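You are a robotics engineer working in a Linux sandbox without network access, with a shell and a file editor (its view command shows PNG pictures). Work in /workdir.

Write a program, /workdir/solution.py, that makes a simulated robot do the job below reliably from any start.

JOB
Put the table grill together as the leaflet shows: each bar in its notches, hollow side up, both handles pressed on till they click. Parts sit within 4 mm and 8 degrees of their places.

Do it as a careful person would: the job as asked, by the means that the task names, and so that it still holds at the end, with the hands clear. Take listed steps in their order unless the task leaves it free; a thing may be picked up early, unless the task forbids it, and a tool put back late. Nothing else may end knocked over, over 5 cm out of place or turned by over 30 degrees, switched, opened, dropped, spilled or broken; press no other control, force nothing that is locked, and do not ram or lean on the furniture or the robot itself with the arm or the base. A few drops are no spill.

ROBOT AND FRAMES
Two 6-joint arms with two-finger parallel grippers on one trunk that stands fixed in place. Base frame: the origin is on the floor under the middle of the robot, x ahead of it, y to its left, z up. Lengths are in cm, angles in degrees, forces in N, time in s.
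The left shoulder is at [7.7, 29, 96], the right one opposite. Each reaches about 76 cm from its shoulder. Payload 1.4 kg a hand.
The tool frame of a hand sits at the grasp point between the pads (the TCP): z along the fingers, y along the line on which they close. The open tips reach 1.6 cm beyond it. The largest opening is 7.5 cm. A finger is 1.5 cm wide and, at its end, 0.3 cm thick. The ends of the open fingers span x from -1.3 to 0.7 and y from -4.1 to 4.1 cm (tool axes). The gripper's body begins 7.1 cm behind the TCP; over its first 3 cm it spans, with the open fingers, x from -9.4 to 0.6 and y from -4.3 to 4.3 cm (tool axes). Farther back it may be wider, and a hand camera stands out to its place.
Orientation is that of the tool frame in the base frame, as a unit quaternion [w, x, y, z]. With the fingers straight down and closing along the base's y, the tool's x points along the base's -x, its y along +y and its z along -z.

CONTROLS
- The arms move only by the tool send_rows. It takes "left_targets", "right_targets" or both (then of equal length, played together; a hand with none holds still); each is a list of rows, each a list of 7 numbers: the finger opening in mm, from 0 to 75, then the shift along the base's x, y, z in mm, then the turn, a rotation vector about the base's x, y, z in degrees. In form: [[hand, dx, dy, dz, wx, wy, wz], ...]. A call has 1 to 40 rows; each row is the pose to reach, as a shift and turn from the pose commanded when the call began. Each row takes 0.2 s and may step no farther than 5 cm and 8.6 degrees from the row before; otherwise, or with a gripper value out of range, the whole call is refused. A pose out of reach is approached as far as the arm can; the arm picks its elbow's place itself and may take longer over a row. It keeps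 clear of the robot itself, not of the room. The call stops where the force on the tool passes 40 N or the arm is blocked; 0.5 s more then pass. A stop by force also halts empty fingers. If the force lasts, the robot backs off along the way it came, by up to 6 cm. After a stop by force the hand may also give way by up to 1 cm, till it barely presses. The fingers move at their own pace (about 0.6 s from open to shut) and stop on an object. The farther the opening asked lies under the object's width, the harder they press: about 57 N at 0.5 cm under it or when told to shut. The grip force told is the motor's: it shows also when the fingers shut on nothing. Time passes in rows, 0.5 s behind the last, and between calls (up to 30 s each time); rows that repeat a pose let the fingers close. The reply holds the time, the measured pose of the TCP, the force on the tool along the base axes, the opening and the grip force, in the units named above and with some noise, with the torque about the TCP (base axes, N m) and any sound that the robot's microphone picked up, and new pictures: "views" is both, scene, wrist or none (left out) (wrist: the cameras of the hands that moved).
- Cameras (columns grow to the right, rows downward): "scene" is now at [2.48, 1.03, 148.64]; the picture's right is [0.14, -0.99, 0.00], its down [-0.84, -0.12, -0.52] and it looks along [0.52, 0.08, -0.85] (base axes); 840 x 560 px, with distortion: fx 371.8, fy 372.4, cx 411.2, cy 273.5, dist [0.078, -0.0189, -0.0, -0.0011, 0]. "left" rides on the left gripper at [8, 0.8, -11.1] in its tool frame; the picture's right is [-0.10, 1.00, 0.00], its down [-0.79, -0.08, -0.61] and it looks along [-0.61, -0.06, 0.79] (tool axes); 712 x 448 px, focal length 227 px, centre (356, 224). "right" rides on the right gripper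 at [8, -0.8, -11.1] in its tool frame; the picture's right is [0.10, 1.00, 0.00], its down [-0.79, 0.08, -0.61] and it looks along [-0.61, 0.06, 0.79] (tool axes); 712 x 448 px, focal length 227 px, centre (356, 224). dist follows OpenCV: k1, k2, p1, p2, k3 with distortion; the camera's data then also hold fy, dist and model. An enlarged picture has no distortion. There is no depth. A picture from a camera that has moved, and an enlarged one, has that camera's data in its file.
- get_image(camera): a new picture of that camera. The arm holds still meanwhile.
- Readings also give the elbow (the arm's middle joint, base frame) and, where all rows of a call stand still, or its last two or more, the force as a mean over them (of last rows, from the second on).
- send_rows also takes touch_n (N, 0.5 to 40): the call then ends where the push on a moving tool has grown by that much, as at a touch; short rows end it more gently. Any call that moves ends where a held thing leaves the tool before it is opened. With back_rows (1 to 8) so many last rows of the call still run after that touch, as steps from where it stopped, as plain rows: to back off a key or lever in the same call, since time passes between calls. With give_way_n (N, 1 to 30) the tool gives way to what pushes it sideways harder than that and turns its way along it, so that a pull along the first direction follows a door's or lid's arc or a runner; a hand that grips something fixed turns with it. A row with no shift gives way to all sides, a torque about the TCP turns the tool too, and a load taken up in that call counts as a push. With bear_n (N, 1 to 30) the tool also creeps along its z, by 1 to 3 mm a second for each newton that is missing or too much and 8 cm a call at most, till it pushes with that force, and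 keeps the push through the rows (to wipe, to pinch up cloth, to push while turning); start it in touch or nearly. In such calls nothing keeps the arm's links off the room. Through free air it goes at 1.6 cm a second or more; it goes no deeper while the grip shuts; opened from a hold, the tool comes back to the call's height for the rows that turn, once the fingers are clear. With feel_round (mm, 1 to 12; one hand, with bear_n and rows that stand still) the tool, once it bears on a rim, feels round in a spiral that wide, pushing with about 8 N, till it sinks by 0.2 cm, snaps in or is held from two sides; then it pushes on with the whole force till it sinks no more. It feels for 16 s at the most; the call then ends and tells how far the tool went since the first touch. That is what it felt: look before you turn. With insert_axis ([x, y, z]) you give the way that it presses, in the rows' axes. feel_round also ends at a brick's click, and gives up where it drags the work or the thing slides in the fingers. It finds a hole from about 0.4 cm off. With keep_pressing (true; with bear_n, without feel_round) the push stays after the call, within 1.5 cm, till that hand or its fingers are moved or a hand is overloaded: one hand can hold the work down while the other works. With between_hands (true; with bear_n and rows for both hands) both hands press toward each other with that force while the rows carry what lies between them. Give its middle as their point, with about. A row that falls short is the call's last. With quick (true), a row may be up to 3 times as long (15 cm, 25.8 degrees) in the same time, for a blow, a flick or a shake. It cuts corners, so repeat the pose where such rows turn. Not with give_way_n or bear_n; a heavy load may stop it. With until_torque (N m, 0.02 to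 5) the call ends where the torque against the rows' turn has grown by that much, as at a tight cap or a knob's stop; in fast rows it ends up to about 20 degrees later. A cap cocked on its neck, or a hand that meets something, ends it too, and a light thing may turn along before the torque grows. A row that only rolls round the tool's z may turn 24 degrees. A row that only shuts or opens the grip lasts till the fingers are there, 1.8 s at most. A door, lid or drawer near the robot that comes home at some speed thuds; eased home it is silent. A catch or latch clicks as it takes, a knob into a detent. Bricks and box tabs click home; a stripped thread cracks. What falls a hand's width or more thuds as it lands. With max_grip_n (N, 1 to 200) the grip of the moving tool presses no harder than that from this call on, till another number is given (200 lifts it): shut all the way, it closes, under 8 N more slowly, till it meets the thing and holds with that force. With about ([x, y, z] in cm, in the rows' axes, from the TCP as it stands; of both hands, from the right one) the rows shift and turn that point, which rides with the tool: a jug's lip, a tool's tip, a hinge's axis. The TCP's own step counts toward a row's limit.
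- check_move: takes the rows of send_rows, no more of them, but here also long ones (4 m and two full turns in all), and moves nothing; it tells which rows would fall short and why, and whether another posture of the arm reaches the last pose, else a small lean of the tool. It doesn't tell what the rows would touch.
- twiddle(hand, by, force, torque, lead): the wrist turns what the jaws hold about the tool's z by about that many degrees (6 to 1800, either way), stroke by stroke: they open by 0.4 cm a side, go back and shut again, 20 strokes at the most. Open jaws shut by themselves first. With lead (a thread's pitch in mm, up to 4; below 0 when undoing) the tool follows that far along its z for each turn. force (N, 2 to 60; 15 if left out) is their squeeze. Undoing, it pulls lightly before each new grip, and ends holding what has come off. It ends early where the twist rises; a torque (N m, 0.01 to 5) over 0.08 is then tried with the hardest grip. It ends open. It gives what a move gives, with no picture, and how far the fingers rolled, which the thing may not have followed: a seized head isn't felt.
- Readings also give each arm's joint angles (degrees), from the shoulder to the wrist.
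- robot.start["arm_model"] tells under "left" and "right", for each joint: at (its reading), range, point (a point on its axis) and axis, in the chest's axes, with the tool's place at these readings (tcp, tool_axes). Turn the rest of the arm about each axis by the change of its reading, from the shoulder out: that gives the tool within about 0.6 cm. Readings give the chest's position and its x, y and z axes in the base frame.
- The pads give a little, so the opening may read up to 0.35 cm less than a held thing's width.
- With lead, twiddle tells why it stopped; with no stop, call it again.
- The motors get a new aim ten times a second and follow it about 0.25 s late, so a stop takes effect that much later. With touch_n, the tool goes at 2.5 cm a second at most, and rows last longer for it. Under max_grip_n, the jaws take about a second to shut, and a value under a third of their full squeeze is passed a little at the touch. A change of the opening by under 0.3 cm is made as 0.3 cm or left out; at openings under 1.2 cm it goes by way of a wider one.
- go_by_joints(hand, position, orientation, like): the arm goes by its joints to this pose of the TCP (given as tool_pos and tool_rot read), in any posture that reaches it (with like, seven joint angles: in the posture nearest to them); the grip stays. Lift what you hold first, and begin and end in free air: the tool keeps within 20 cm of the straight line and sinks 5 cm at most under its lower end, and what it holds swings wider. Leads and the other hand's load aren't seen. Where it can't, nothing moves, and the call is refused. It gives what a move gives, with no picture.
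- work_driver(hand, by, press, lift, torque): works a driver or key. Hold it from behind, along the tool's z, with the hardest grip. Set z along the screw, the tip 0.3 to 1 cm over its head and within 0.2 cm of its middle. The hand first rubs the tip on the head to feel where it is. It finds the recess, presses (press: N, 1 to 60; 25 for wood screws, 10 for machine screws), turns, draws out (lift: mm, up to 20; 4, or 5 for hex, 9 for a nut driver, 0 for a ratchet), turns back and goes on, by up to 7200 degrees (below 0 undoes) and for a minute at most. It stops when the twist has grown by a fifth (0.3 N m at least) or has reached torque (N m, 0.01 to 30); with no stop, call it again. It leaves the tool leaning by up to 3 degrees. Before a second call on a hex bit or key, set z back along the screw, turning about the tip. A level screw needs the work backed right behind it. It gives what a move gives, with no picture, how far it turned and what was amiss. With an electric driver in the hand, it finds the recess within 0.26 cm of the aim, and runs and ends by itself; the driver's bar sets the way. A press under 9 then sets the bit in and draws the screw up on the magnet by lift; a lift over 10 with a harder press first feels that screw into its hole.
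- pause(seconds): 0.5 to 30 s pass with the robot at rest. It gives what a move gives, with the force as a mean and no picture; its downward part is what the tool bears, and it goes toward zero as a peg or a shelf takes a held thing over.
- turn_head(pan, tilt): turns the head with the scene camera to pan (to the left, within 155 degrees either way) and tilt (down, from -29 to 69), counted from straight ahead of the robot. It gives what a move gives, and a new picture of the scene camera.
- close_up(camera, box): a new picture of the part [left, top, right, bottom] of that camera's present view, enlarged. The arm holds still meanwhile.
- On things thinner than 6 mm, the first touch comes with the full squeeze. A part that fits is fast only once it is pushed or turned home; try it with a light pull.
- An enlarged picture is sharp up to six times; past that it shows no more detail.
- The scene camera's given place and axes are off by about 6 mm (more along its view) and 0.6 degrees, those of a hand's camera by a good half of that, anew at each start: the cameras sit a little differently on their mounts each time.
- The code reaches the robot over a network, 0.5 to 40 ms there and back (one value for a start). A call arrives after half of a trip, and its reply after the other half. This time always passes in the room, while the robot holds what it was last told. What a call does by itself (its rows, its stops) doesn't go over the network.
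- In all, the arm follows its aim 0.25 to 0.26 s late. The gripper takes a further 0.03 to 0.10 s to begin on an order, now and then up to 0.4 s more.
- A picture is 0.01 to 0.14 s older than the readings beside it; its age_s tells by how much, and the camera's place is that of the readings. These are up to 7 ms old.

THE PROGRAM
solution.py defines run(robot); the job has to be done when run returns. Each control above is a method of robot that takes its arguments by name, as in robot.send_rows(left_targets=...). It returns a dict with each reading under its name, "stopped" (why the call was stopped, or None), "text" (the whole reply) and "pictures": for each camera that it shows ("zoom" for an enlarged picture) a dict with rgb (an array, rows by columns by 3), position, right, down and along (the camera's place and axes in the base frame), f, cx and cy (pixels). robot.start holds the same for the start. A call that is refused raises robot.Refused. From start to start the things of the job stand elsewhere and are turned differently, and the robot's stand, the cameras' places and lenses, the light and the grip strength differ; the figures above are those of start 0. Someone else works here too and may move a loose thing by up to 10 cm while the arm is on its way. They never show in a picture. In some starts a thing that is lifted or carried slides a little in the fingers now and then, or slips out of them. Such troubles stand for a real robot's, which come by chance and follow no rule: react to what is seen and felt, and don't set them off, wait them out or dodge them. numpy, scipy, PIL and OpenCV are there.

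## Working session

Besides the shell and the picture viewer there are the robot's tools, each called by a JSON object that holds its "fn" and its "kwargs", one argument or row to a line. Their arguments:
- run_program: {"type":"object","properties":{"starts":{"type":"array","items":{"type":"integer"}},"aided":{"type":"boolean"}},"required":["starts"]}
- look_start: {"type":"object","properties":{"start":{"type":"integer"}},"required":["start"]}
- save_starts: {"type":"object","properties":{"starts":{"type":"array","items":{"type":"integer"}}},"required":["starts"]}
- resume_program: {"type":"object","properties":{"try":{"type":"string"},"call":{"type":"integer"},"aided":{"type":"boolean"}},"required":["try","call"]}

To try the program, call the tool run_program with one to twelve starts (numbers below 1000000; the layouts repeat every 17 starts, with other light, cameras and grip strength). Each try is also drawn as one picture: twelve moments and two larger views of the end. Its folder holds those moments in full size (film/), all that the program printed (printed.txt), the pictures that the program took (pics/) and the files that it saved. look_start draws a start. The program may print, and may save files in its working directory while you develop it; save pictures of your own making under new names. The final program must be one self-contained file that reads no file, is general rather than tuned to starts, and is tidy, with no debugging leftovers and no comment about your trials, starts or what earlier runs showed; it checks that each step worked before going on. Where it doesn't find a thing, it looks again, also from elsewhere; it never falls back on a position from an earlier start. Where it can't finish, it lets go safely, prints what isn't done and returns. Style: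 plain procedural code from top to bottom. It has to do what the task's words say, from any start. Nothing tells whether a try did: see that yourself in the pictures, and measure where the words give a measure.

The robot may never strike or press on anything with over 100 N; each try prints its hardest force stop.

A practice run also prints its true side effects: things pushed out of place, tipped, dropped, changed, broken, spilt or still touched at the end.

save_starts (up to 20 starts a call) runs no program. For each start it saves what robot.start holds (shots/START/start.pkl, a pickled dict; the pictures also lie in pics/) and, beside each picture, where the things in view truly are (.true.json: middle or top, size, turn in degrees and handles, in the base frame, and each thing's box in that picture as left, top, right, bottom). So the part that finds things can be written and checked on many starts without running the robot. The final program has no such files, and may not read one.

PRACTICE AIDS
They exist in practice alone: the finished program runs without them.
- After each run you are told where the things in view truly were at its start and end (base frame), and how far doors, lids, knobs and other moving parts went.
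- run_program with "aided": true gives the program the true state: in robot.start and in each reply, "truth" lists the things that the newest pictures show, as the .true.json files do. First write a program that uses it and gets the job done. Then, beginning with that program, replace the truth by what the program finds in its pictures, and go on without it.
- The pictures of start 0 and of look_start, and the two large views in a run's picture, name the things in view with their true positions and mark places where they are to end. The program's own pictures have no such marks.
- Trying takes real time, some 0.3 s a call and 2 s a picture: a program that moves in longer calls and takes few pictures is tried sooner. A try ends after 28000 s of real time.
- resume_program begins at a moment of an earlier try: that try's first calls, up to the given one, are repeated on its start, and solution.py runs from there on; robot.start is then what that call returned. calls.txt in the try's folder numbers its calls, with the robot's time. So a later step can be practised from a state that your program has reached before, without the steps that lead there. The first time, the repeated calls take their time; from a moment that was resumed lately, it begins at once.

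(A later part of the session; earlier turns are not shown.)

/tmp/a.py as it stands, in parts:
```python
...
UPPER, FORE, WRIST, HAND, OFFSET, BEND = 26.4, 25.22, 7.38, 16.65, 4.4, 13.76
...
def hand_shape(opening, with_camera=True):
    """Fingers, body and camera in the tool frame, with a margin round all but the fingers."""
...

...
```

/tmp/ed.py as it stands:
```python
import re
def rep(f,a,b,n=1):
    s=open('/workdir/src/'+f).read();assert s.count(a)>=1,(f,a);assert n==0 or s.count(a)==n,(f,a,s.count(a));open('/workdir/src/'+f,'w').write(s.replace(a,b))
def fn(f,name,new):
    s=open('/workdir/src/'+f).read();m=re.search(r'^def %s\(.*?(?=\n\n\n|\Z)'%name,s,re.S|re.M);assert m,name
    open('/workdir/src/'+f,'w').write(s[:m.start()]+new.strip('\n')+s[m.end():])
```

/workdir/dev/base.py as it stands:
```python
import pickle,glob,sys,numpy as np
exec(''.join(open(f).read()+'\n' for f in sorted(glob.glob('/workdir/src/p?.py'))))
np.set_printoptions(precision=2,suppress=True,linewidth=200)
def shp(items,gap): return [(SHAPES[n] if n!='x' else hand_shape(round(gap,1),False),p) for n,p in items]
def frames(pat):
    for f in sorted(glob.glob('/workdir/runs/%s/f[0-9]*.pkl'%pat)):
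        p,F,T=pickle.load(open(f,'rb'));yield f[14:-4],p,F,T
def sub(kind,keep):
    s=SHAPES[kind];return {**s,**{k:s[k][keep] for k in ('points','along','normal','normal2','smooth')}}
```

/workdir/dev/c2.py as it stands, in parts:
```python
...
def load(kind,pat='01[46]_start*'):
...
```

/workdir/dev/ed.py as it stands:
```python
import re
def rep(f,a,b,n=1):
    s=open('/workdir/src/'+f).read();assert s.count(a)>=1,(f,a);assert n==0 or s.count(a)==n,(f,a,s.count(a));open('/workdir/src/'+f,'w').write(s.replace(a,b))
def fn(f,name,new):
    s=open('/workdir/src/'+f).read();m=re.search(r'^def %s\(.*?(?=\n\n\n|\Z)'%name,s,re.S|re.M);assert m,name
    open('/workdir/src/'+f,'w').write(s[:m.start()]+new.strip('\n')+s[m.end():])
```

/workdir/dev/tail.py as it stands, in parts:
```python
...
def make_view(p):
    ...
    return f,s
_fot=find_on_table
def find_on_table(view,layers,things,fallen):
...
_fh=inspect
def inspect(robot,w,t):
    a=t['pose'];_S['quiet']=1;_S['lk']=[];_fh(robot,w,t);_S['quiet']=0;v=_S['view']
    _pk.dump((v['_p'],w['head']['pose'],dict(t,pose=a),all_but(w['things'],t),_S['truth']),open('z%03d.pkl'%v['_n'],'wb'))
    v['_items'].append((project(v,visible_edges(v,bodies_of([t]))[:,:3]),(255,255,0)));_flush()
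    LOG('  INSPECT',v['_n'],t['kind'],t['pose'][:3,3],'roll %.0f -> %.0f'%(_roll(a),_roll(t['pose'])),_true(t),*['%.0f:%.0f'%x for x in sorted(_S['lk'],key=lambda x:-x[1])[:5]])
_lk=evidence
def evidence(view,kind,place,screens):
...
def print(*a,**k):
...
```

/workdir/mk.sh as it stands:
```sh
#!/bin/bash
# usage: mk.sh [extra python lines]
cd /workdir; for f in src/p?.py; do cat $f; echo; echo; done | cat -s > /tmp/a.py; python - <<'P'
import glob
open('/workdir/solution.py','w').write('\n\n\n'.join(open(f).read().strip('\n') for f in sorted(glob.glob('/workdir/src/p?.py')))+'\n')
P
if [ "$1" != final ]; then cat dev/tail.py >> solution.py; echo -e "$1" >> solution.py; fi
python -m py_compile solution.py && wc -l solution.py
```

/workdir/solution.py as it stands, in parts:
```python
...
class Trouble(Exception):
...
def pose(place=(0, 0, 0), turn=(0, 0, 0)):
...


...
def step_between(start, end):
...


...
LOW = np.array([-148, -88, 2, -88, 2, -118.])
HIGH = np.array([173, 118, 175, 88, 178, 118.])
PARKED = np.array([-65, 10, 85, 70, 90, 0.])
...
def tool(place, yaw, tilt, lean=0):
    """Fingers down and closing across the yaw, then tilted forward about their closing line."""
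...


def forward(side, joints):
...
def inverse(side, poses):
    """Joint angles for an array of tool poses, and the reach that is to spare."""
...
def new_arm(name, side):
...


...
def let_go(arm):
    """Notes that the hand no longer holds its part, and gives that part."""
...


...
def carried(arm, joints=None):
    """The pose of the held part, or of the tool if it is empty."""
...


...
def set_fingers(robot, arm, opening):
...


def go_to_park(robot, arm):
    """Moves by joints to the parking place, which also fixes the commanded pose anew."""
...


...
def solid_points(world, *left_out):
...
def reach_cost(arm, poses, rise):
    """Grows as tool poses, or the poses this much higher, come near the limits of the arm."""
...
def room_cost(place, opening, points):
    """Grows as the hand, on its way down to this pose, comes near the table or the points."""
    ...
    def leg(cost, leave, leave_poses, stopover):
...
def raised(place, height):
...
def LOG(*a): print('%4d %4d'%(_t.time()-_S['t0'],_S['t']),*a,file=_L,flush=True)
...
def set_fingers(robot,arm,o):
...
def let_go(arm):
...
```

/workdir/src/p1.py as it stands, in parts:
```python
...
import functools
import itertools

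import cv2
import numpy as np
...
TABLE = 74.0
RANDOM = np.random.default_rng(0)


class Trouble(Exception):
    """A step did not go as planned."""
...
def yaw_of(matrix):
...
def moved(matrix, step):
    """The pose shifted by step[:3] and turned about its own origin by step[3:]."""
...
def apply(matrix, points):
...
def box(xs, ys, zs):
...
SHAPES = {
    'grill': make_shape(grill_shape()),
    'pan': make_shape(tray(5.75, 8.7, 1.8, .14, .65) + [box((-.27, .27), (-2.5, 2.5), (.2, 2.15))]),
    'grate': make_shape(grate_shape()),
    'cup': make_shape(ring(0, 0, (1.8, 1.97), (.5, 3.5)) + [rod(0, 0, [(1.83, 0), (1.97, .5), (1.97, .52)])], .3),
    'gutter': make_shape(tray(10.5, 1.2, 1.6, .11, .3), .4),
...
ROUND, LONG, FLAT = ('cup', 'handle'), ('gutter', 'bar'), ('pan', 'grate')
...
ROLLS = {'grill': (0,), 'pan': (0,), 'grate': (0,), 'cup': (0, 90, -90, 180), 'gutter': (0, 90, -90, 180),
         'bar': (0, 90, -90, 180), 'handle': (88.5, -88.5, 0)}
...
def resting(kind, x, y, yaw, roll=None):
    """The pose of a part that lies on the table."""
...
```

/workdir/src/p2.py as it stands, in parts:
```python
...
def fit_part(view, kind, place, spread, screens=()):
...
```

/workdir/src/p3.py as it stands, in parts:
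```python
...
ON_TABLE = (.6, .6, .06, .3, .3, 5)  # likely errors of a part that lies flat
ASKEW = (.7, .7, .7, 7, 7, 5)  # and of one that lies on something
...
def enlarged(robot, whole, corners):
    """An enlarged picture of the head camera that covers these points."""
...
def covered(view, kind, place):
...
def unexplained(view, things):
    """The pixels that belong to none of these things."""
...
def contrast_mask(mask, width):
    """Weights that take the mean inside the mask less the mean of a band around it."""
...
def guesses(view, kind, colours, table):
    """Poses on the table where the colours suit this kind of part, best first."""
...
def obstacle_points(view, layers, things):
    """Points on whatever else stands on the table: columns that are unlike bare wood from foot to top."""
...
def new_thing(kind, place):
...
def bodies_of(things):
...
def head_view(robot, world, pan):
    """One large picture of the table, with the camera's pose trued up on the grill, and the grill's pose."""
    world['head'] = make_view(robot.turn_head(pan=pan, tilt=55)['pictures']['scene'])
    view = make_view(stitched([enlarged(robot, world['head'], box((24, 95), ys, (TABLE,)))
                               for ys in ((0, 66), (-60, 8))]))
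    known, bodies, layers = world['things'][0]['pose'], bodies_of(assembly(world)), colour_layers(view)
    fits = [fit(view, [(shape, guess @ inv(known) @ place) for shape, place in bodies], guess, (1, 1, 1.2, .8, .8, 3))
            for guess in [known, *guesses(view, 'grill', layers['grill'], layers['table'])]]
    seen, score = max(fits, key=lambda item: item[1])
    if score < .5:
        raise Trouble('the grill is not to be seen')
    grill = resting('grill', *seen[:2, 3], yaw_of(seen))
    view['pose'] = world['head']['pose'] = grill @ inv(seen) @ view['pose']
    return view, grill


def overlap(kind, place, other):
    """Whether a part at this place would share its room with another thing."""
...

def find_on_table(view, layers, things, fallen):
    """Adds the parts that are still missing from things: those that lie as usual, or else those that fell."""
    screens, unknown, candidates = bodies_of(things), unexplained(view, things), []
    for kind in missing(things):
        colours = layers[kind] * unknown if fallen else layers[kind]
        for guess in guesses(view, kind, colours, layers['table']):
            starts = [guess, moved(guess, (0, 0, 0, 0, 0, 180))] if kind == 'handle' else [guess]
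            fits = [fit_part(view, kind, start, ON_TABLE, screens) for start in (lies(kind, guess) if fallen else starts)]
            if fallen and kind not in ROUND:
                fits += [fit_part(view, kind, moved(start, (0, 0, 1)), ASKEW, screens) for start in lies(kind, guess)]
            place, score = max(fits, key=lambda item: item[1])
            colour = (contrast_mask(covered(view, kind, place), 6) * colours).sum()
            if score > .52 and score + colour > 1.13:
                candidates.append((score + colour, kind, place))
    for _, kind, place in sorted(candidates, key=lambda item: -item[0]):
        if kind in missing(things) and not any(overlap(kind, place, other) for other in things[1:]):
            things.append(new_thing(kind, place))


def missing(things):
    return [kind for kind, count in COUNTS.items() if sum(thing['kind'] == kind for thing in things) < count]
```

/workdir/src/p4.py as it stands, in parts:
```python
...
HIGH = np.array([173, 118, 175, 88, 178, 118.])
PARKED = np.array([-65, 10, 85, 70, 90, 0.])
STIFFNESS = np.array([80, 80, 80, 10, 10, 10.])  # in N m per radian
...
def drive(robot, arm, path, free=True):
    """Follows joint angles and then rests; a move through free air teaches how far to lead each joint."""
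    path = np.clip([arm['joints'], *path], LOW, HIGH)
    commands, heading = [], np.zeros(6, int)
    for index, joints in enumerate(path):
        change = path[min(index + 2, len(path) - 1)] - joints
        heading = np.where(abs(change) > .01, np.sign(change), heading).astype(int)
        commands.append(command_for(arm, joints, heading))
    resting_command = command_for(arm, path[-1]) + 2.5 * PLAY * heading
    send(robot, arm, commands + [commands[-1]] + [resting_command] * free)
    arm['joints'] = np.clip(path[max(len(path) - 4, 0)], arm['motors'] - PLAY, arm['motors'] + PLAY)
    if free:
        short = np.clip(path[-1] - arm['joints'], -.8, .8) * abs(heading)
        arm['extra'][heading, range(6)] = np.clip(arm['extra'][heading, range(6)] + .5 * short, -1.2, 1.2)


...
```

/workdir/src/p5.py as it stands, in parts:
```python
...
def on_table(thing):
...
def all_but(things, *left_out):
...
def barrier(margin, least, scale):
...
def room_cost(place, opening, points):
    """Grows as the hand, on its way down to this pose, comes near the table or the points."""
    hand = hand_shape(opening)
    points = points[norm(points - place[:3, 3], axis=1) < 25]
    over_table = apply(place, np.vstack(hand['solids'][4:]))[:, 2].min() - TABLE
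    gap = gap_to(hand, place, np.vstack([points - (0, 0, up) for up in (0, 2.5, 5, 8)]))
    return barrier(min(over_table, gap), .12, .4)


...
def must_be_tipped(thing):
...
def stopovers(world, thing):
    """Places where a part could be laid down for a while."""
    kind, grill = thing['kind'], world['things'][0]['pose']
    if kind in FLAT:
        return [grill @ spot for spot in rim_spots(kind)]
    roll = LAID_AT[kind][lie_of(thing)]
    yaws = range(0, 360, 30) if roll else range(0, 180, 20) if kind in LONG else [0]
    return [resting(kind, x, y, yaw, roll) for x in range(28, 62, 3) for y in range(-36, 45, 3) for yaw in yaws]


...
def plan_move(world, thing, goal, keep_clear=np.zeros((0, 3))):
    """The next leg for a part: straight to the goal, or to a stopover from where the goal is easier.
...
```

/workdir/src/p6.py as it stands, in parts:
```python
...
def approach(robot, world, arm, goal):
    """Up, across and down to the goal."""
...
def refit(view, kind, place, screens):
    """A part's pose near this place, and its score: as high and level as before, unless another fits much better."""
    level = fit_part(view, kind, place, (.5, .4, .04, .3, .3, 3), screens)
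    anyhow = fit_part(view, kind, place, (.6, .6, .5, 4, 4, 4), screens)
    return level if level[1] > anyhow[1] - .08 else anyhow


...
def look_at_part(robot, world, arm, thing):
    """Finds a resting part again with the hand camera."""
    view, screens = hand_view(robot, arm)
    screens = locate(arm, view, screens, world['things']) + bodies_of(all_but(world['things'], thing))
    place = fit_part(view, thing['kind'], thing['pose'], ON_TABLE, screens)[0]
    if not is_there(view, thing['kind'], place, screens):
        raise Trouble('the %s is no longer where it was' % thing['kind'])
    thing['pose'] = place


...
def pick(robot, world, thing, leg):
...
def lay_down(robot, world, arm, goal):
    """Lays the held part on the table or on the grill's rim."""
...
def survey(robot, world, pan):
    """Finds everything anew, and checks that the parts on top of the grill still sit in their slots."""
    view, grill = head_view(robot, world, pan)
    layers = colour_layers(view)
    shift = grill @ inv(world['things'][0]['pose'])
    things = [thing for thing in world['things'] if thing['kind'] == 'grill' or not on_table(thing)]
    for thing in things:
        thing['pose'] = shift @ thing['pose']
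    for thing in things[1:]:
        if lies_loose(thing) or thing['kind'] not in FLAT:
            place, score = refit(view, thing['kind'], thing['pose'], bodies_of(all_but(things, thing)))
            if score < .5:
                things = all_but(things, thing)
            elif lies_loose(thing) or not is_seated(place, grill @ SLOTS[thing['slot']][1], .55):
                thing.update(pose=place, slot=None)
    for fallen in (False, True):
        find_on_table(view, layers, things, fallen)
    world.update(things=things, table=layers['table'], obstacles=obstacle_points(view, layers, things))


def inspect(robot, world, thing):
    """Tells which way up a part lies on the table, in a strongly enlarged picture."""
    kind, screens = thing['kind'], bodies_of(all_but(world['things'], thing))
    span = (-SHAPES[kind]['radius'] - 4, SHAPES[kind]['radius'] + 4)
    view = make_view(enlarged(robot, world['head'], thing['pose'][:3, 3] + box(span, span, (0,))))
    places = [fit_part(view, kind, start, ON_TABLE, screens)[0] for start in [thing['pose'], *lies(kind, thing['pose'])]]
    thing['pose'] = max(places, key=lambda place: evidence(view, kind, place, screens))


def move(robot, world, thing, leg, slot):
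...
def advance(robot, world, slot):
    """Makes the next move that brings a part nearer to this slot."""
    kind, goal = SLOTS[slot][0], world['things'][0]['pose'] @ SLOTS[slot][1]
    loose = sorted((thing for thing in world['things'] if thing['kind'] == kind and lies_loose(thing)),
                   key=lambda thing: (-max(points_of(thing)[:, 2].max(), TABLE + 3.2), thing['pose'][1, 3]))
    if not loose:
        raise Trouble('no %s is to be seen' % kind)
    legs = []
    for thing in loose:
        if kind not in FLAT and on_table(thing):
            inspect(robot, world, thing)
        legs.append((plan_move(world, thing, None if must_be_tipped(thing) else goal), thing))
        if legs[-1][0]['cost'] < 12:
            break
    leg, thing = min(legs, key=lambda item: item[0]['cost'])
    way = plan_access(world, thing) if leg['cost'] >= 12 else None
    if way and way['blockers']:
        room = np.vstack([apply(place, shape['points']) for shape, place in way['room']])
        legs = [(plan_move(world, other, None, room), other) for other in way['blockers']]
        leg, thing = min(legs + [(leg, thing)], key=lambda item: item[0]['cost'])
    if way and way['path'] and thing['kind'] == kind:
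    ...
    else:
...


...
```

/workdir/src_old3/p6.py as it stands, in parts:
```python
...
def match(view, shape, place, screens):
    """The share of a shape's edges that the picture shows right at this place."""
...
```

```bash
cd /workdir; cat > dev/x_chk.py <<'E'
def run(robot):
    arm=new_arm('right',-1);other=new_arm('left',1);go_to_park(robot,arm);go_to_park(robot,other);R=np.random.default_rng(1);out=[]
    origin=forward(-1,PARKED)
    while len(out)<500:
        lean=R.choice([0,0,62,-62,R.uniform(-30,30)]);T=tool((R.uniform(26,50),R.uniform(-45,25),R.uniform(76,86)),R.uniform(-130,150),R.uniform(-40,80) if abs(lean)<60 else R.uniform(-15,30),lean)
        q,sp=inverse(-1,T)
        if sp<.5 or (q<LOW+3).any() or (q>HIGH-3).any(): continue
        if q[2]<125 and R.random()<.8: continue
        up=raised(T,12);rows=[[75.,*(step_between(origin,P)*(10,10,10,1,1,1)).tolist()] for P in (up,T)]
        try: t=robot.check_move(right_targets=rows)['text']
        except robot.Refused as e: t='REFUSED '+str(e)
        out.append((T,q,t))
    _pk.dump(out,open('chk.pkl','wb'))
E
./mk.sh; cat dev/x_chk.py >> solution.py; grep -h travel runs/01[46]*/log.txt | sed -E 's/.*q \[//; s/\]//' | awk '{print int($3/10)*10}' | sort -n | uniq -c
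```

```text
1551 solution.py
      2 30
     10 40
     24 50
     53 60
     49 70
    147 80
     20 90
     15 100
     16 110
     21 120
     16 130
     17 140
      6 150
```

{"fn": "run_program", "kwargs": {
  "starts": [12],
  "aided": true
}}

```text
start 12: the program ran to its end; ended at 16 s after 502 calls; force stops 0; side effects: none; picture: runs/018_start12/film.png
truly, at the start (base frame, cm): table grill middle [56.4, 4.8, 79.2], turned -94.0 degrees; ash pan middle [61.6, 33.7, 75.1], turned -94.0 degrees; coal grate middle [68.7, -30.1, 75.1], turned -80.0 degrees; grease cup middle [41.1, -10.3, 75.8], turned -82.0 degrees; grease gutter middle [31.6, 10.1, 74.8], turned 80.0 degrees; grill bar middle [41.5, 24.5, 75.0], turned -90.0 degrees; grill bar middle [42.5, 30.0, 75.0], turned -95.0 degrees; grill bar middle [40.4, 35.9, 75.0], turned -93.0 degrees; grill bar middle [48.5, -35.7, 75.0], turned 91.0 degrees; grill bar middle [43.4, -16.3, 75.0], turned -98.0 degrees; grill bar middle [43.2, -27.3, 75.0], turned -66.0 degrees; wooden handle middle [46.1, 45.2, 75.5], turned 53.0 degrees; wooden handle middle [41.0, 1.6, 75.5], turned -69.0 degrees; long mixer tube middle [40.0, -42.0, 77.7], turned -90.0 degrees; short mixer tube middle [38.0, -50.0, 76.5], turned -90.0 degrees; long mixer tube middle [47.0, -47.0, 77.7], turned -90.0 degrees
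truly, at the end (base frame, cm): table grill middle [56.4, 4.8, 79.2], turned -94.0 degrees; ash pan middle [61.6, 33.7, 75.1], turned -94.0 degrees; coal grate middle [68.7, -30.1, 75.1], turned -80.0 degrees; grease cup middle [41.1, -10.3, 75.8], turned -82.0 degrees; grease gutter middle [31.6, 10.1, 74.8], turned 80.0 degrees; grill bar middle [41.5, 24.5, 75.0], turned -90.0 degrees; grill bar middle [42.5, 30.0, 75.0], turned -95.0 degrees; grill bar middle [40.4, 35.9, 75.0], turned -93.0 degrees; grill bar middle [48.5, -35.7, 75.0], turned 91.0 degrees; grill bar middle [43.4, -16.3, 75.0], turned -98.0 degrees; grill bar middle [43.2, -27.3, 75.0], turned -66.0 degrees; wooden handle middle [46.1, 45.2, 75.5], turned 53.0 degrees; wooden handle middle [41.0, 1.6, 75.5], turned -69.0 degrees; short mixer tube middle [38.0, -50.0, 76.5], turned -90.0 degrees; brass jet middle [38.0, -58.0, 75.1], turned -90.0 degrees; brass jet middle [38.0, -64.0, 75.1], turned -90.0 degrees
```

```bash
cd /workdir/dev; python - <<'E'
exec(open('base.py').read())
import re,collections
O=pickle.load(open('../runs/018_start12/chk.pkl','rb'))
C=collections.Counter(re.sub(r'[-\d.]+','#',t)[:260] for T,q,t in O)
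for k,v in C.most_common(7): print(v,k.replace('\n',' / '))
ok=np.array(['short' not in t for T,q,t in O]);Q=np.array([q for T,q,t in O])
def wr(T): return T[:3,3]-HAND*T[:3,2]-OFFSET*T[:3,0]
W=np.array([wr(T) for T,q,t in O])
for lo in range(60,175,10):
    m=(Q[:,2]>=lo)&(Q[:,2]<lo+10);print(lo,m.sum(),(~ok[m]).sum())
for i in np.argsort(Q[:,2]):
    if not ok[i] and Q[i,2]<150: print(Q[i].round(),W[i].round(),O[i][2].replace('\n',' ')[:120])
E
```

```text
397 every row is in reach
42 right hand would fall short: row #, # (row #: joint # at its end (# is at the shoulder); short by # cm and # degrees; another posture of the arm reaches the last pose)
23 right hand would fall short: row # (row #: the arm would meet the robot's body; short by # cm and # degrees; no clear posture reaches the last pose from here; it does with the tool turned by [#, #, #] degrees about the base axes)
13 right hand would fall short: row # (row #: joint # at its end (# is at the shoulder); short by # cm and # degrees; another posture of the arm reaches the last pose)
8 right hand would fall short: row #, # (row #: the arm would meet the robot's body; short by # cm and # degrees; no clear posture reaches the last pose from here; it does with the tool turned by [#, #, #] degrees about the base axes)
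4 right hand would fall short: row #, # (row #: the arm would meet the robot's body; short by # cm and # degrees; another posture of the arm reaches the last pose)
3 right hand would fall short: row #, # (row #: joint # at its end (# is at the shoulder); short by # cm and # degrees; no clear posture reaches the last pose from here; it does with the tool turned by [#, #, #] degrees about the base axes)
60 8 6
70 14 9
80 17 5
90 17 2
100 35 6
110 23 5
120 67 5
130 101 17
140 99 17
150 60 9
160 35 10
170 7 1
[ 39.  69.  32.  56.  69. -39.] [ 49.   4. 100.] right hand would fall short: row 1, 2 (row 1: the arm can't take that pose from this posture; short by 3.9 cm and 7.0 de
[ 48.  71.  38.  37. 107.  23.] [44. 12. 96.] right hand would fall short: row 1, 2 (row 1: the arm can't take that pose from this posture; short by 2.1 cm and 2.0 de
[ 25.  67.  46.  72.  54. -99.] [52. -9. 95.] right hand would fall short: row 1, 2 (row 1: joint 4 at its end (1 is at the shoulder); short by 42.8 cm and 115.0 degr
[ 39.  59.  47.  71.  67. -27.] [ 45.   2. 101.] right hand would fall short: row 1, 2 (row 1: joint 4 at its end (1 is at the shoulder); short by 4.2 cm and 9.0 degrees
[ 72.  71.  48.  84. 159. 114.] [21. 16. 91.] right hand would fall short: row 1, 2 (row 1: joint 4 at its end (1 is at the shoulder); short by 4.8 cm and 4.0 degrees
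[47. 57. 49. 73. 91. 86.] [ 39.   6. 102.] right hand would fall short: row 1, 2 (row 1: joint 4 at its end (1 is at the shoulder); short by 6.9 cm and 3.0 degrees
[ -1.  59.  52.  74.  94. -34.] [ 55. -31.  99.] right hand would fall short: row 1, 2 (row 1: joint 4 at its end (1 is at the shoulder); short by 5.6 cm and 14.0 degree
[ 63.  58.  53.  41.  78. -29.] [ 30.  17. 100.] right hand would fall short: row 1 (row 1: the arm can't take that pose from this posture; short by 1.0 cm and 2.0 degre
[18. 60. 57. 64. 88. 58.] [ 53. -15.  96.] right hand would fall short: row 1 (row 1: joint 4 at its end (1 is at the shoulder); short by 1.0 cm and 1.0 degrees; a
[ 52.  62.  59.  62.  71. -96.] [36.  9. 94.] right hand would fall short: row 1, 2 (row 1: joint 6 at its end (1 is at the shoulder); short by 43.8 cm and 89.0 degre
[32. 71. 59. 84. 91. -2.] [44. -6. 87.] right hand would fall short: row 1, 2 (row 1: joint 4 at its end (1 is at the shoulder); short by 6.9 cm and 14.0 degree
[ 15.  61.  64.  75. 105. -28.] [ 50. -18.  92.] right hand would fall short: row 1 (row 1: joint 4 at its end (1 is at the shoulder); short by 4.8 cm and 13.0 degrees; 
[ 43.  52.  64.  64.  93. 101.] [ 41.   2. 100.] right hand would fall short: row 1 (row 1: joint 4 at its end (1 is at the shoulder); short by 1.4 cm and 0.0 degrees; a
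[  4.  52.  66.  68.  96. -47.] [ 52. -27.  99.] right hand would fall short: row 1 (row 1: joint 4 at its end (1 is at the shoulder); short by 2.9 cm and 8.0 degrees; a
[-33.  54.  68.  71.  73.  49.] [ 44. -55.  97.] right hand would fall short: row 1 (row 1: joint 4 at its end (1 is at the shoulder); short by 7.3 cm and 10.0 degrees; 
[ 49.  56.  68.  56.  92. -69.] [37.  6. 94.] right hand would fall short: row 1, 2 (row 1: joint 6 at its end (1 is at the shoulder); short by 39.8 cm and 107.0 degr
[ 27.  48.  69.  65. 130.  65.] [ 47.  -9. 101.] right hand would fall short: row 1 (row 1: joint 4 at its end (1 is at the shoulder); short by 1.3 cm and 1.0 degrees; a
[31. 56. 72. 68. 69.  8.] [44. -7. 93.] right hand would fall short: row 1 (row 1: joint 4 at its end (1 is at the shoulder); short by 0.6 cm and 1.0 degrees; a
[ 64.  67.  73.  74. 146.  43.] [24.  8. 85.] right hand would fall short: row 1, 2 (row 1: joint 4 at its end (1 is at the shoulder); short by 1.2 cm and 2.0 degrees
[38. 56. 74. 74. 69. 40.] [40. -3. 93.] right hand would fall short: row 1 (row 1: joint 4 at its end (1 is at the shoulder); short by 5.0 cm and 6.0 degrees; a
[ 33.  55.  74.  55.  58. -98.] [45. -5. 93.] right hand would fall short: row 1, 2 (row 1: joint 4, 6 at its end (1 is at the shoulder); short by 38.4 cm and 99.0 de
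[ 10.  65.  76.  83.  40. -47.] [ 46. -23.  87.] right hand would fall short: row 1, 2 (row 1: joint 4 at its end (1 is at the shoulder); short by 6.5 cm and 16.0 degree
[ 29.  50.  77.  53.  96. -94.] [46. -8. 96.] right hand would fall short: row 1, 2 (row 1: joint 6 at its end (1 is at the shoulder); short by 31.7 cm and 98.0 degre
[ -1.  59.  78.  78. 146.  45.] [ 48. -31.  90.] right hand would fall short: row 1 (row 1: joint 4 at its end (1 is at the shoulder); short by 2.3 cm and 6.0 degrees; a
[ 52.  43.  79.  71. 103.  -1.] [ 32.   3. 100.] right hand would fall short: row 1 (row 1: joint 4 at its end (1 is at the shoulder); short by 6.3 cm and 13.0 degrees; 
[ -7.  62.  79.  75.  35. -47.] [ 47. -35.  87.] right hand would fall short: row 1 (row 1: joint 4 at its end (1 is at the shoulder); short by 2.0 cm and 5.0 degrees; a
[14. 38. 82. 63. 88. 30.] [ 47. -20. 102.] right hand would fall short: row 1 (row 1: joint 4 at its end (1 is at the shoulder); short by 0.6 cm and 1.0 degrees; a
[ 74.  65.  84. -25. 121. -68.] [19. 18. 86.] right hand would fall short: row 1, 2 (row 1: joint 6 at its end (1 is at the shoulder); short by 48.5 cm and 101.0 degr
[ 73.  53.  85.   9. 125.  41.] [20. 16. 91.] right hand would fall short: row 2 (row 2: the arm would meet the robot's body; short by 8.4 cm and 0.0 degrees; no clea
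[ 50.  56.  87. -28.  73. -84.] [38.  8. 91.] right hand would fall short: row 1, 2 (row 1: joint 4 at its end (1 is at the shoulder); short by 67.0 cm and 128.0 degr
[ 50.  35.  89.  64.  78. -57.] [ 32.   0. 101.] right hand would fall short: row 1 (row 1: joint 4 at its end (1 is at the shoulder); short by 1.0 cm and 3.0 degrees; a
[ 47.  46.  93.  33.  39. -79.] [35.  1. 93.] right hand would fall short: row 1, 2 (row 1: joint 4 at its end (1 is at the shoulder); short by 50.3 cm and 118.0 degr
[ -6.  59.  94.  85.  58. 102.] [ 41. -34.  87.] right hand would fall short: row 1, 2 (row 1: joint 4 at its end (1 is at the shoulder); short by 28.2 cm and 61.0 degre
[ 71.  47. 100.  50. 144. 111.] [18.  5. 89.] right hand would fall short: row 2 (row 2: the arm would meet the robot's body; short by 11.1 cm and 0.0 degrees; no cle
[ 49.  55. 101. -40.  83. -81.] [36.  5. 88.] right hand would fall short: row 1, 2 (row 1: joint 4 at its end (1 is at the shoulder); short by 58.2 cm and 124.0 degr
[ 72.  52. 105. -37. 116. -70.] [19. 12. 88.] right hand would fall short: row 1, 2 (row 1: joint 6 at its end (1 is at the shoulder); short by 43.6 cm and 96.0 degre
[  11.   29.  106.   44.   94. -109.] [ 42. -23.  99.] right hand would fall short: row 1, 2 (row 1: joint 6 at its end (1 is at the shoulder); short by 21.4 cm and 91.0 degre
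[ -1.  44. 107.  85.  56. 108.] [ 37. -30.  92.] right hand would fall short: row 1, 2 (row 1: joint 4 at its end (1 is at the shoulder); short by 30.5 cm and 64.0 degre
[ 70.  57. 108. -43. 121. 115.] [21. 10. 84.] right hand would fall short: row 2 (row 2: the arm would meet the robot's body; short by 4.2 cm and 0.0 degrees; no clea
[ 37.  47. 114.  -2.  12. -68.] [36. -7. 86.] right hand would fall short: row 1, 2 (row 1: joint 4 at its end (1 is at the shoulder); short by 50.5 cm and 130.0 degr
[ 18.  30. 117.  73. 129. 113.] [ 33. -21.  96.] right hand would fall short: row 1, 2 (row 1: joint 4 at its end (1 is at the shoulder); short by 4.5 cm and 7.0 degrees
[-46.  44. 118.  46.  31. -26.] [ 27. -52.  87.] right hand would fall short: row 2 (row 2: the arm would meet the robot's body; short by 1.2 cm and 0.0 degrees; no clea
[ 69.  51. 119. -51. 118.  92.] [20.  7. 86.] right hand would fall short: row 2 (row 2: the arm would meet the robot's body; short by 6.9 cm and 0.0 degrees; no clea
[ 80.  44. 120. -27. 141. -54.] [13.  7. 88.] right hand would fall short: row 1, 2 (row 1: the arm would meet the robot's body; short by 46.7 cm and 115.0 degrees; n
[ 53.  45. 120. -43.  45. -16.] [30.  1. 88.] right hand would fall short: row 1, 2 (row 1: the arm would meet the robot's body; short by 47.2 cm and 101.0 degrees; a
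[ 51.  41. 122. -47.  91. -80.] [31. -0. 91.] right hand would fall short: row 1, 2 (row 1: joint 4 at its end (1 is at the shoulder); short by 54.9 cm and 132.0 degr
[ 32.  40. 126. -48.  60. -90.] [ 38. -11.  91.] right hand would fall short: row 1, 2 (row 1: joint 4 at its end (1 is at the shoulder); short by 53.0 cm and 131.0 degr
[ 57.  16. 126.  38.  96. -87.] [22. -6. 98.] right hand would fall short: row 1, 2 (row 1: joint 6 at its end (1 is at the shoulder); short by 26.4 cm and 77.0 degre
[ 58.  22. 128.  11. 111. -92.] [23. -3. 95.] right hand would fall short: row 1, 2 (row 1: joint 6 at its end (1 is at the shoulder); short by 28.4 cm and 75.0 degre
[ 37.  23. 131.   2.  37. -67.] [ 31. -11.  94.] right hand would fall short: row 1, 2 (row 1: joint 4 at its end (1 is at the shoulder); short by 45.1 cm and 133.0 degr
[ 56.  20. 131.  22. 129.  60.] [22. -6. 95.] right hand would fall short: row 2 (row 2: the arm would meet the robot's body; short by 3.6 cm and 0.0 degrees; no clea
[ 67.  48. 132. -53. 130. -59.] [19.  1. 85.] right hand would fall short: row 1, 2 (row 1: the arm would meet the robot's body; short by 40.4 cm and 102.0 degrees; n
[  32.   38.  133.  -52.   75. -100.] [ 35. -12.  90.] right hand would fall short: row 1, 2 (row 1: joint 4 at its end (1 is at the shoulder); short by 44.6 cm and 116.0 degr
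[  25.   20.  133.   24.   77. -111.] [ 31. -18.  94.] right hand would fall short: row 1, 2 (row 1: joint 6 at its end (1 is at the shoulder); short by 23.4 cm and 80.0 degre
[-12.  42. 133.  25.  30. -21.] [ 31. -35.  85.] right hand would fall short: row 2 (row 2: the arm would meet the robot's body; short by 4.2 cm and 0.0 degrees; no clea
[ 37.  21. 135.  24.  92. -96.] [ 28. -14.  93.] right hand would fall short: row 1, 2 (row 1: joint 6 at its end (1 is at the shoulder); short by 23.2 cm and 82.0 degre
[ 58.  41. 135. -61.  93.  78.] [24. -1. 89.] right hand would fall short: row 2 (row 2: the arm would meet the robot's body; short by 4.3 cm and 0.0 degrees; no clea
[ 59.  19. 136.   6. 144.  67.] [21. -5. 94.] right hand would fall short: row 2 (row 2: the arm would meet the robot's body; short by 6.0 cm and 0.0 degrees; no clea
[ 45.  38. 136. -56.  86. -89.] [29. -6. 90.] right hand would fall short: row 1, 2 (row 1: joint 4 at its end (1 is at the shoulder); short by 45.5 cm and 116.0 degr
[ 69.  42. 137. -64. 125.  14.] [18.  1. 88.] right hand would fall short: row 2 (row 2: the arm would meet the robot's body; short by 11.0 cm and 0.0 degrees; anothe
[ 38.  44. 137. -50.  46.  57.] [ 31. -11.  86.] right hand would fall short: row 2 (row 2: the arm would meet the robot's body; short by 2.8 cm and 0.0 degrees; another
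[ 11.  50. 139. -68.  61. -97.] [ 36. -24.  84.] right hand would fall short: row 1, 2 (row 1: joint 4 at its end (1 is at the shoulder); short by 38.6 cm and 129.0 degr
[ 62.  10. 139.  30. 139. 108.] [18. -8. 97.] right hand would fall short: row 2 (row 2: the arm would meet the robot's body; short by 3.0 cm and 0.0 degrees; no clea
[ 51.  32. 139. -39.  71. -16.] [26. -6. 90.] right hand would fall short: row 1, 2 (row 1: the arm would meet the robot's body; short by 38.1 cm and 82.0 degrees; an
[ 43.  30. 139.  36. 153.  42.] [ 23. -15.  89.] right hand would fall short: row 1, 2 (row 1: the arm would meet the robot's body; short by 8.5 cm and 24.0 degrees; no 
[ 54.  39. 139. -75.  66.  -6.] [25. -4. 90.] right hand would fall short: row 1, 2 (row 1: the arm would meet the robot's body; short by 45.3 cm and 93.0 degrees; an
[ 54.  38. 141. -60.  75. -93.] [24. -5. 89.] right hand would fall short: row 1, 2 (row 1: joint 4 at its end (1 is at the shoulder); short by 49.4 cm and 108.0 degr
[-67.  27. 142.  19.  27. -17.] [ 15. -52.  89.] right hand would fall short: row 2 (row 2: the arm would meet the robot's body; short by 2.8 cm and 0.0 degrees; no clea
[ 41.  44. 144. -79.  34. -29.] [ 28. -10.  88.] right hand would fall short: row 1, 2 (row 1: the arm would meet the robot's body; short by 39.1 cm and 103.0 degrees; a
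[ 50.  22. 145.  16. 159.  62.] [ 21. -12.  91.] right hand would fall short: row 2 (row 2: the arm would meet the robot's body; short by 8.5 cm and 0.0 degrees; no clea
[  36.   35.  145.  -55.   53. -103.] [ 30. -13.  89.] right hand would fall short: row 1, 2 (row 1: joint 4 at its end (1 is at the shoulder); short by 46.9 cm and 110.0 degr
[ 65.  28. 145. -56.  99. -78.] [19. -3. 92.] right hand would fall short: row 1, 2 (row 1: joint 4 at its end (1 is at the shoulder); short by 50.8 cm and 127.0 degr
[ 58.  36. 145. -61. 116.  96.] [22. -5. 89.] right hand would fall short: row 2 (row 2: the arm would meet the robot's body; short by 2.1 cm and 0.0 degrees; another
[ 43.  27. 145. -53.  74. -96.] [ 28. -10.  93.] right hand would fall short: row 1, 2 (row 1: joint 4 at its end (1 is at the shoulder); short by 48.3 cm and 121.0 degr
[ 72.  27. 146.  -2. 155.  80.] [14. -7. 89.] right hand would fall short: row 1, 2 (row 1: the arm would meet the robot's body; short by 29.9 cm and 41.0 degrees; no
[ 51.  39. 146. -67. 104. -87.] [24. -8. 88.] right hand would fall short: row 1, 2 (row 1: joint 6 at its end (1 is at the shoulder); short by 27.7 cm and 79.0 degre
[ 37.  26. 147. -53.  60. -96.] [ 29. -13.  92.] right hand would fall short: row 1, 2 (row 1: joint 4 at its end (1 is at the shoulder); short by 48.5 cm and 122.0 degr
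[-42.  32. 147.   3.  28.  -2.] [ 22. -45.  87.] right hand would fall short: row 2 (row 2: the arm would meet the robot's body; short by 3.9 cm and 0.0 degrees; no clea
[ 53.  23. 147. -53.  97. -90.] [23. -7. 94.] right hand would fall short: row 1, 2 (row 1: joint 4 at its end (1 is at the shoulder); short by 47.0 cm and 124.0 degr
[ 68.  33. 149. -52. 141. -42.] [16. -5. 89.] right hand would fall short: row 1, 2 (row 1: the arm would meet the robot's body; short by 31.8 cm and 84.0 degrees; no
[ 48.  11. 149.  -5. 124.  52.] [ 22. -12.  94.] right hand would fall short: row 2 (row 2: the arm would meet the robot's body; short by 5.4 cm and 0.0 degrees; no clea
[ 26.  30. 150. -61.  78. -93.] [ 31. -18.  91.] right hand would fall short: row 1, 2 (row 1: joint 4 at its end (1 is at the shoulder); short by 40.9 cm and 133.0 degr
[ 61.  10. 150. -34. 126.  29.] [19. -7. 97.] right hand would fall short: row 2 (row 2: the arm would meet the robot's body; short by 4.3 cm and 0.0 degrees; no clea
```

```bash
cd /workdir/dev; python - <<'E'
exec(open('base.py').read())
O=pickle.load(open('../runs/018_start12/chk.pkl','rb'))
O=[o for o in O if 'short' not in o[2] or "row 2 (row 2: the arm would meet" in o[2]]
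bad=np.array(['short' in t for T,q,t in O]);print(len(O),bad.sum())
C=hand_shape(7.5)['corners'];P=np.array([apply(T,C) for T,q,t in O]);Q=np.array([q for T,q,t in O])
W=np.array([T[:3,3]-HAND*T[:3,2]-OFFSET*T[:3,0] for T,q,t in O])
cam=np.array([apply(T,np.array([8,0,-11.1])) for T,q,t in O])
F={'minx':P[:,:,0].min(1),'wx':W[:,0],'camx':cam[:,0],'j3':-Q[:,2],'minx+.5z':(P[:,:,0]+.5*(P[:,:,2]-80)).min(1),'minx+z':(P[:,:,0]+(P[:,:,2]-80)).min(1),'wx+z':W[:,0]+W[:,2]-88,'cam+z':cam[:,0]+cam[:,2]-80}
for k,f in F.items():
    th=np.sort(f[bad]);print(k,th[-4:],'good below',(f[~bad]<=th[-1]).sum(),(f[~bad]<=th[-3]).sum())
for i in np.where(bad)[0]:
    if W[i,0]>24.5: print(Q[i].round(),W[i].round(),cam[i].round(),O[i][0][:3,3].round())
E
```

```text
424 27
minx [14.57 14.78 14.81 15.18] good below 36 30
wx [25.71 26.94 30.62 31.01] good below 176 76
camx [18.67 19.15 19.16 24.24] good below 86 20
j3 [-117.74 -108.47 -100.13  -84.77] good below 378 332
minx+.5z [15.84 16.77 17.02 18.36] good below 36 22
minx+z [17.74 18.32 19.26 19.44] good below 31 23
wx+z [28.1  28.56 29.46 29.94] good below 68 50
cam+z [23.77 24.15 24.8  37.34] good below 233 22
[ 14.  43. 164. -83.  56.  69.] [ 26. -25.  87.] [ 19. -14.  84.] [ 31. -11.  79.]
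[ 38.  44. 137. -50.  46.  57.] [ 31. -11.  86.] [19. -6. 83.] [27.  4. 78.]
[-46.  44. 118.  46.  31. -26.] [ 27. -52.  87.] [ 19. -41.  86.] [ 31. -37.  80.]
[-12.  42. 133.  25.  30. -21.] [ 31. -35.  85.] [ 18. -30.  83.] [ 27. -20.  77.]
```

```bash
cd /workdir; cat > /tmp/e5.py <<'E'
exec(open('/workdir/dev/ed.py').read())
fn('p3.py','lies','''
def best_lie(view, kind, place, screens):
    """The evidence and the pose for a part about here, which may lie any way up, flat or askew."""
    x, y, _ = apply(place, SHAPES[kind]['middle'])
    starts = [resting(kind, x, y, yaw_of(place) + turn, roll) for roll in ROLLS[kind]
              for turn in (range(0, 180, 30) if kind in ROUND and roll % 180 else [0])]
    tries = [(start, ON_TABLE, 1) for start in starts]
    tries += [(moved(start, (0, 0, 1)), ASKEW, .7) for start in starts if kind not in ROUND]
    fits = [(fit_part(view, kind, start, spread, screens)[0], trust) for start, spread, trust in tries]
    return max(((trust * evidence(view, kind, found, screens), found) for found, trust in fits), key=first)
''')
fn('p3.py','find_on_table','''
def find_on_table(view, layers, things, fallen):
    """Adds the parts that are still missing from things: those that lie as usual, or else those that fell."""
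    screens, unknown, candidates = bodies_of(things), unexplained(view, things), []
    for kind in missing(things):
        colours = layers[kind] * unknown if fallen else layers[kind]
        for guess in guesses(view, kind, colours, layers['table']):
            if fallen:
                place = best_lie(view, kind, guess, screens)[1]
                score = match(view, SHAPES[kind], place, screens)
            else:
                place, score = max((fit_part(view, kind, moved(guess, (0, 0, 0, 0, 0, turn)), ON_TABLE, screens)
                                    for turn in ((0, 180) if kind == 'handle' else (0,))), key=second)
            colour = (contrast_mask(covered(view, kind, place), 6) * colours).sum()
            if score > .52 and score + colour > 1.13 or fallen and score > .65 and colour > .15:
                candidates.append((score + colour, kind, place))
    for _, kind, place in sorted(candidates, key=first, reverse=True):
        if kind in missing(things) and not any(overlap(kind, place, other) for other in things[1:]):
            things.append(new_thing(kind, place))
''')
rep('p1.py',"import itertools\n","import itertools\nimport operator\n")
rep('p1.py',"RANDOM = np.random.default_rng(0)\n","RANDOM = np.random.default_rng(0)\nfirst, second = operator.itemgetter(0), operator.itemgetter(1)\n")
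rep('p3.py',"key=lambda item: item[1]","key=second")
rep('p4.py',"key=lambda item: item[0]","key=first")
fn('p6.py','inspect','''
def inspect(robot, world, thing):
    """Finds how a part lies on the table, in a strongly enlarged picture; tells whether it is there at all."""
    kind, screens = thing['kind'], bodies_of(all_but(world['things'], thing))
    span = (-SHAPES[kind]['radius'] - 4, SHAPES[kind]['radius'] + 4)
    view = make_view(enlarged(robot, world['head'], thing['pose'][:3, 3] + box(span, span, (0,))))
    amount, thing['pose'] = best_lie(view, kind, thing['pose'], screens)
    return amount > 0
''')
rep('p6.py',"""        if kind not in FLAT and on_table(thing):
            inspect(robot, world, thing)
        legs.append((plan_move(world, thing, None if must_be_tipped(thing) else goal), thing))
        if legs[-1][0]['cost'] < 12:
            break
""","""        if not on_table(thing) or inspect(robot, world, thing):
            legs.append((plan_move(world, thing, None if must_be_tipped(thing) else goal), thing))
            if legs[-1][0]['cost'] < 12:
                break
    if not legs:
        raise Trouble('no %s is to be seen' % kind)
""")
rep('p6.py',"""    if not loose:
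        raise Trouble('no %s is to be seen' % kind)
""","")
rep('p6.py',"table=layers['table'], obstacles=obstacle_points(view, layers, things))","obstacles=obstacle_points(view, layers, things),\n                 table=cv2.erode(layers['table'], np.ones((21, 21), np.uint8)))")
rep('p5.py',"for x in range(28, 62, 3)","for x in range(34, 62, 3)")
rep('p5.py','''comes near the table or the points."""''','''comes near the table, the robot or the points."""''')
rep('p5.py',"""    return barrier(min(over_table, gap), .12, .4)""","""    before_robot = apply(place, hand['corners'])[:, 0].min() - BODY_FRONT
    return barrier(min(over_table, before_robot, gap), .12, .4)""")
rep('p4.py',"PARKED = np","BODY_FRONT = 15.3  # low down, the hand has to stay ahead of this x\nPARKED = np")
rep('p4.py',"""    if free:
        short =""","""    if free and abs(path[-1] - arm['joints']).max() > 6:
        arm['command'] = arm['motors']
        raise Trouble('the %s arm fell short' % arm['name'])
    if free:
        short =""")
E
python /tmp/e5.py; python - <<'E'
s=open('/workdir/dev/tail.py').read()
s=s.replace("_S['lk']=[];_fh(robot,w,t);","_S['lk']=[];r=_fh(robot,w,t);").replace("key=lambda x:-x[1])[:5]])","key=lambda x:-x[1])[:6]]);return r")
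open('/workdir/dev/tail.py','w').write(s)
E
cd dev; cat > c10.py <<'E'
exec(open('/workdir/dev/base.py').read())
R={}
for n,p,F,T in frames('01[67]_start*'):
    f=F[-1]
    if p['rgb'].shape[1]>800 or tuple(f['spread'])!=ON_TABLE: continue
    k=f['bodies'][0][0]
    if k=='gutter' and n<'017': continue
    v=make_view(p);v['pose']=f['cam'];sc=shp([s for s in f['screens'] if s[0]!='gutter' or n>'017'],f['gap'])
    a=fit_part(v,k,f['frame'],ON_TABLE,sc);b=fit_part(v,k,f['frame'],(.6,.6,.5,4,4,4),sc)
    R.setdefault(k,[]).append((a[1],b[1]-a[1]))
    if b[1]-a[1]>.06: print(n,k,'%.2f %.2f'%(a[1],b[1]),step_between(a[0],b[0]))
for k in R: r=np.array(R[k]);print(k,len(r),np.percentile(r,[0,10,50,90,100],0).T)
E
python c10.py
```

```text
016_start5/f089 bar 0.27 0.49 [  1.24  -1.29   0.43   4.02 -13.81   0.47]
016_start5/f098 bar 0.42 0.55 [ 0.17 -1.24  1.42  8.71 -7.59  0.24]
016_start5/f107 bar 0.40 0.48 [ 0.09 -0.02  1.1   7.98 -9.23  0.29]
016_start5/f116 bar 0.39 0.51 [ 0.19 -0.73  1.   10.37 -8.99  0.33]
016_start5/f125 bar 0.43 0.55 [  0.42  -2.14   0.28   9.72 -10.52   0.19]
016_start5/f134 bar 0.28 0.48 [  1.17  -0.19   0.55   7.48 -11.2    0.34]
pan 10 [[ 0.6   0.65  0.76  0.79  0.8 ]
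 [-0.   -0.    0.    0.    0.01]]
grate 13 [[ 0.78  0.78  0.82  0.84  0.85]
 [-0.   -0.    0.    0.    0.  ]]
cup 22 [[ 0.63  0.68  0.79  0.83  0.83]
 [-0.01  0.    0.01  0.05  0.06]]
bar 62 [[ 0.27  0.58  0.74  0.79  0.81]
 [-0.04 -0.01  0.    0.05  0.22]]
handle 16 [[ 0.67  0.71  0.76  0.81  0.83]
 [-0.02 -0.01  0.01  0.03  0.03]]
gutter 8 [[ 0.74  0.75  0.76  0.79  0.8 ]
 [-0.01 -0.01 -0.    0.03  0.06]]
```

```bash
cd /workdir; cat > /tmp/e6.py <<'E'
exec(open('/workdir/dev/ed.py').read())
rep('p6.py',"fit_part(view, kind, place, (.5, .4, .04, .3, .3, 3), screens)","fit_part(view, kind, place, ON_TABLE, screens)")
rep('p6.py',"place = fit_part(view, thing['kind'], thing['pose'], ON_TABLE, screens)[0]","place = refit(view, thing['kind'], thing['pose'], screens)[0]")
E
python /tmp/e6.py; cat > dev/x_drop.py <<'E'
# practice: let parts fall on purpose, to try the recovery
_S['keep']=1;_dropped=set();_only=[2,3,4,5,10];_RR=np.random.default_rng(int(_t.time()*1000)%100000)
_os=open_slots
def open_slots(world): return [s for s in _os(world) if s in _only]
_mv2=move
def move(robot,world,thing,leg,slot):
    if slot in _dropped or leg['stopover']: return _mv2(robot,world,thing,leg,slot)
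    _dropped.add(slot);arm=leg['arm'];pick(robot,world,thing,leg);k=thing['kind'];P=carried(arm)
    for _ in range(300):
        roll=_RR.choice([-1,1])*(_RR.uniform(70,85) if k!='handle' else _RR.uniform(40,90))
        Q=moved(P,(_RR.uniform(-2,4),_RR.uniform(-3,3),3 if k in ROUND else 5,0,0,_RR.uniform(-60,60)))@pose(turn=(roll,0,0));T=Q@inv(arm['hold'])
        l=Rotation.from_matrix(T[:3,:3]).as_euler('ZXY',degrees=True)[1]
        if abs(l)<82 and reach_cost(arm,T,5)+room_cost(T,7.5,solid_points(world,thing))<3: break
    else: LOG('PRINT no drop');return lay_down(robot,world,arm,arm['origin'])
    approach(robot,world,arm,T);let_go(arm);set_fingers(robot,arm,6);LOG('PRINT dropped on purpose',k,roll)
E
./mk.sh; cat dev/x_drop.py >> solution.py
```

```text
1563 solution.py
```

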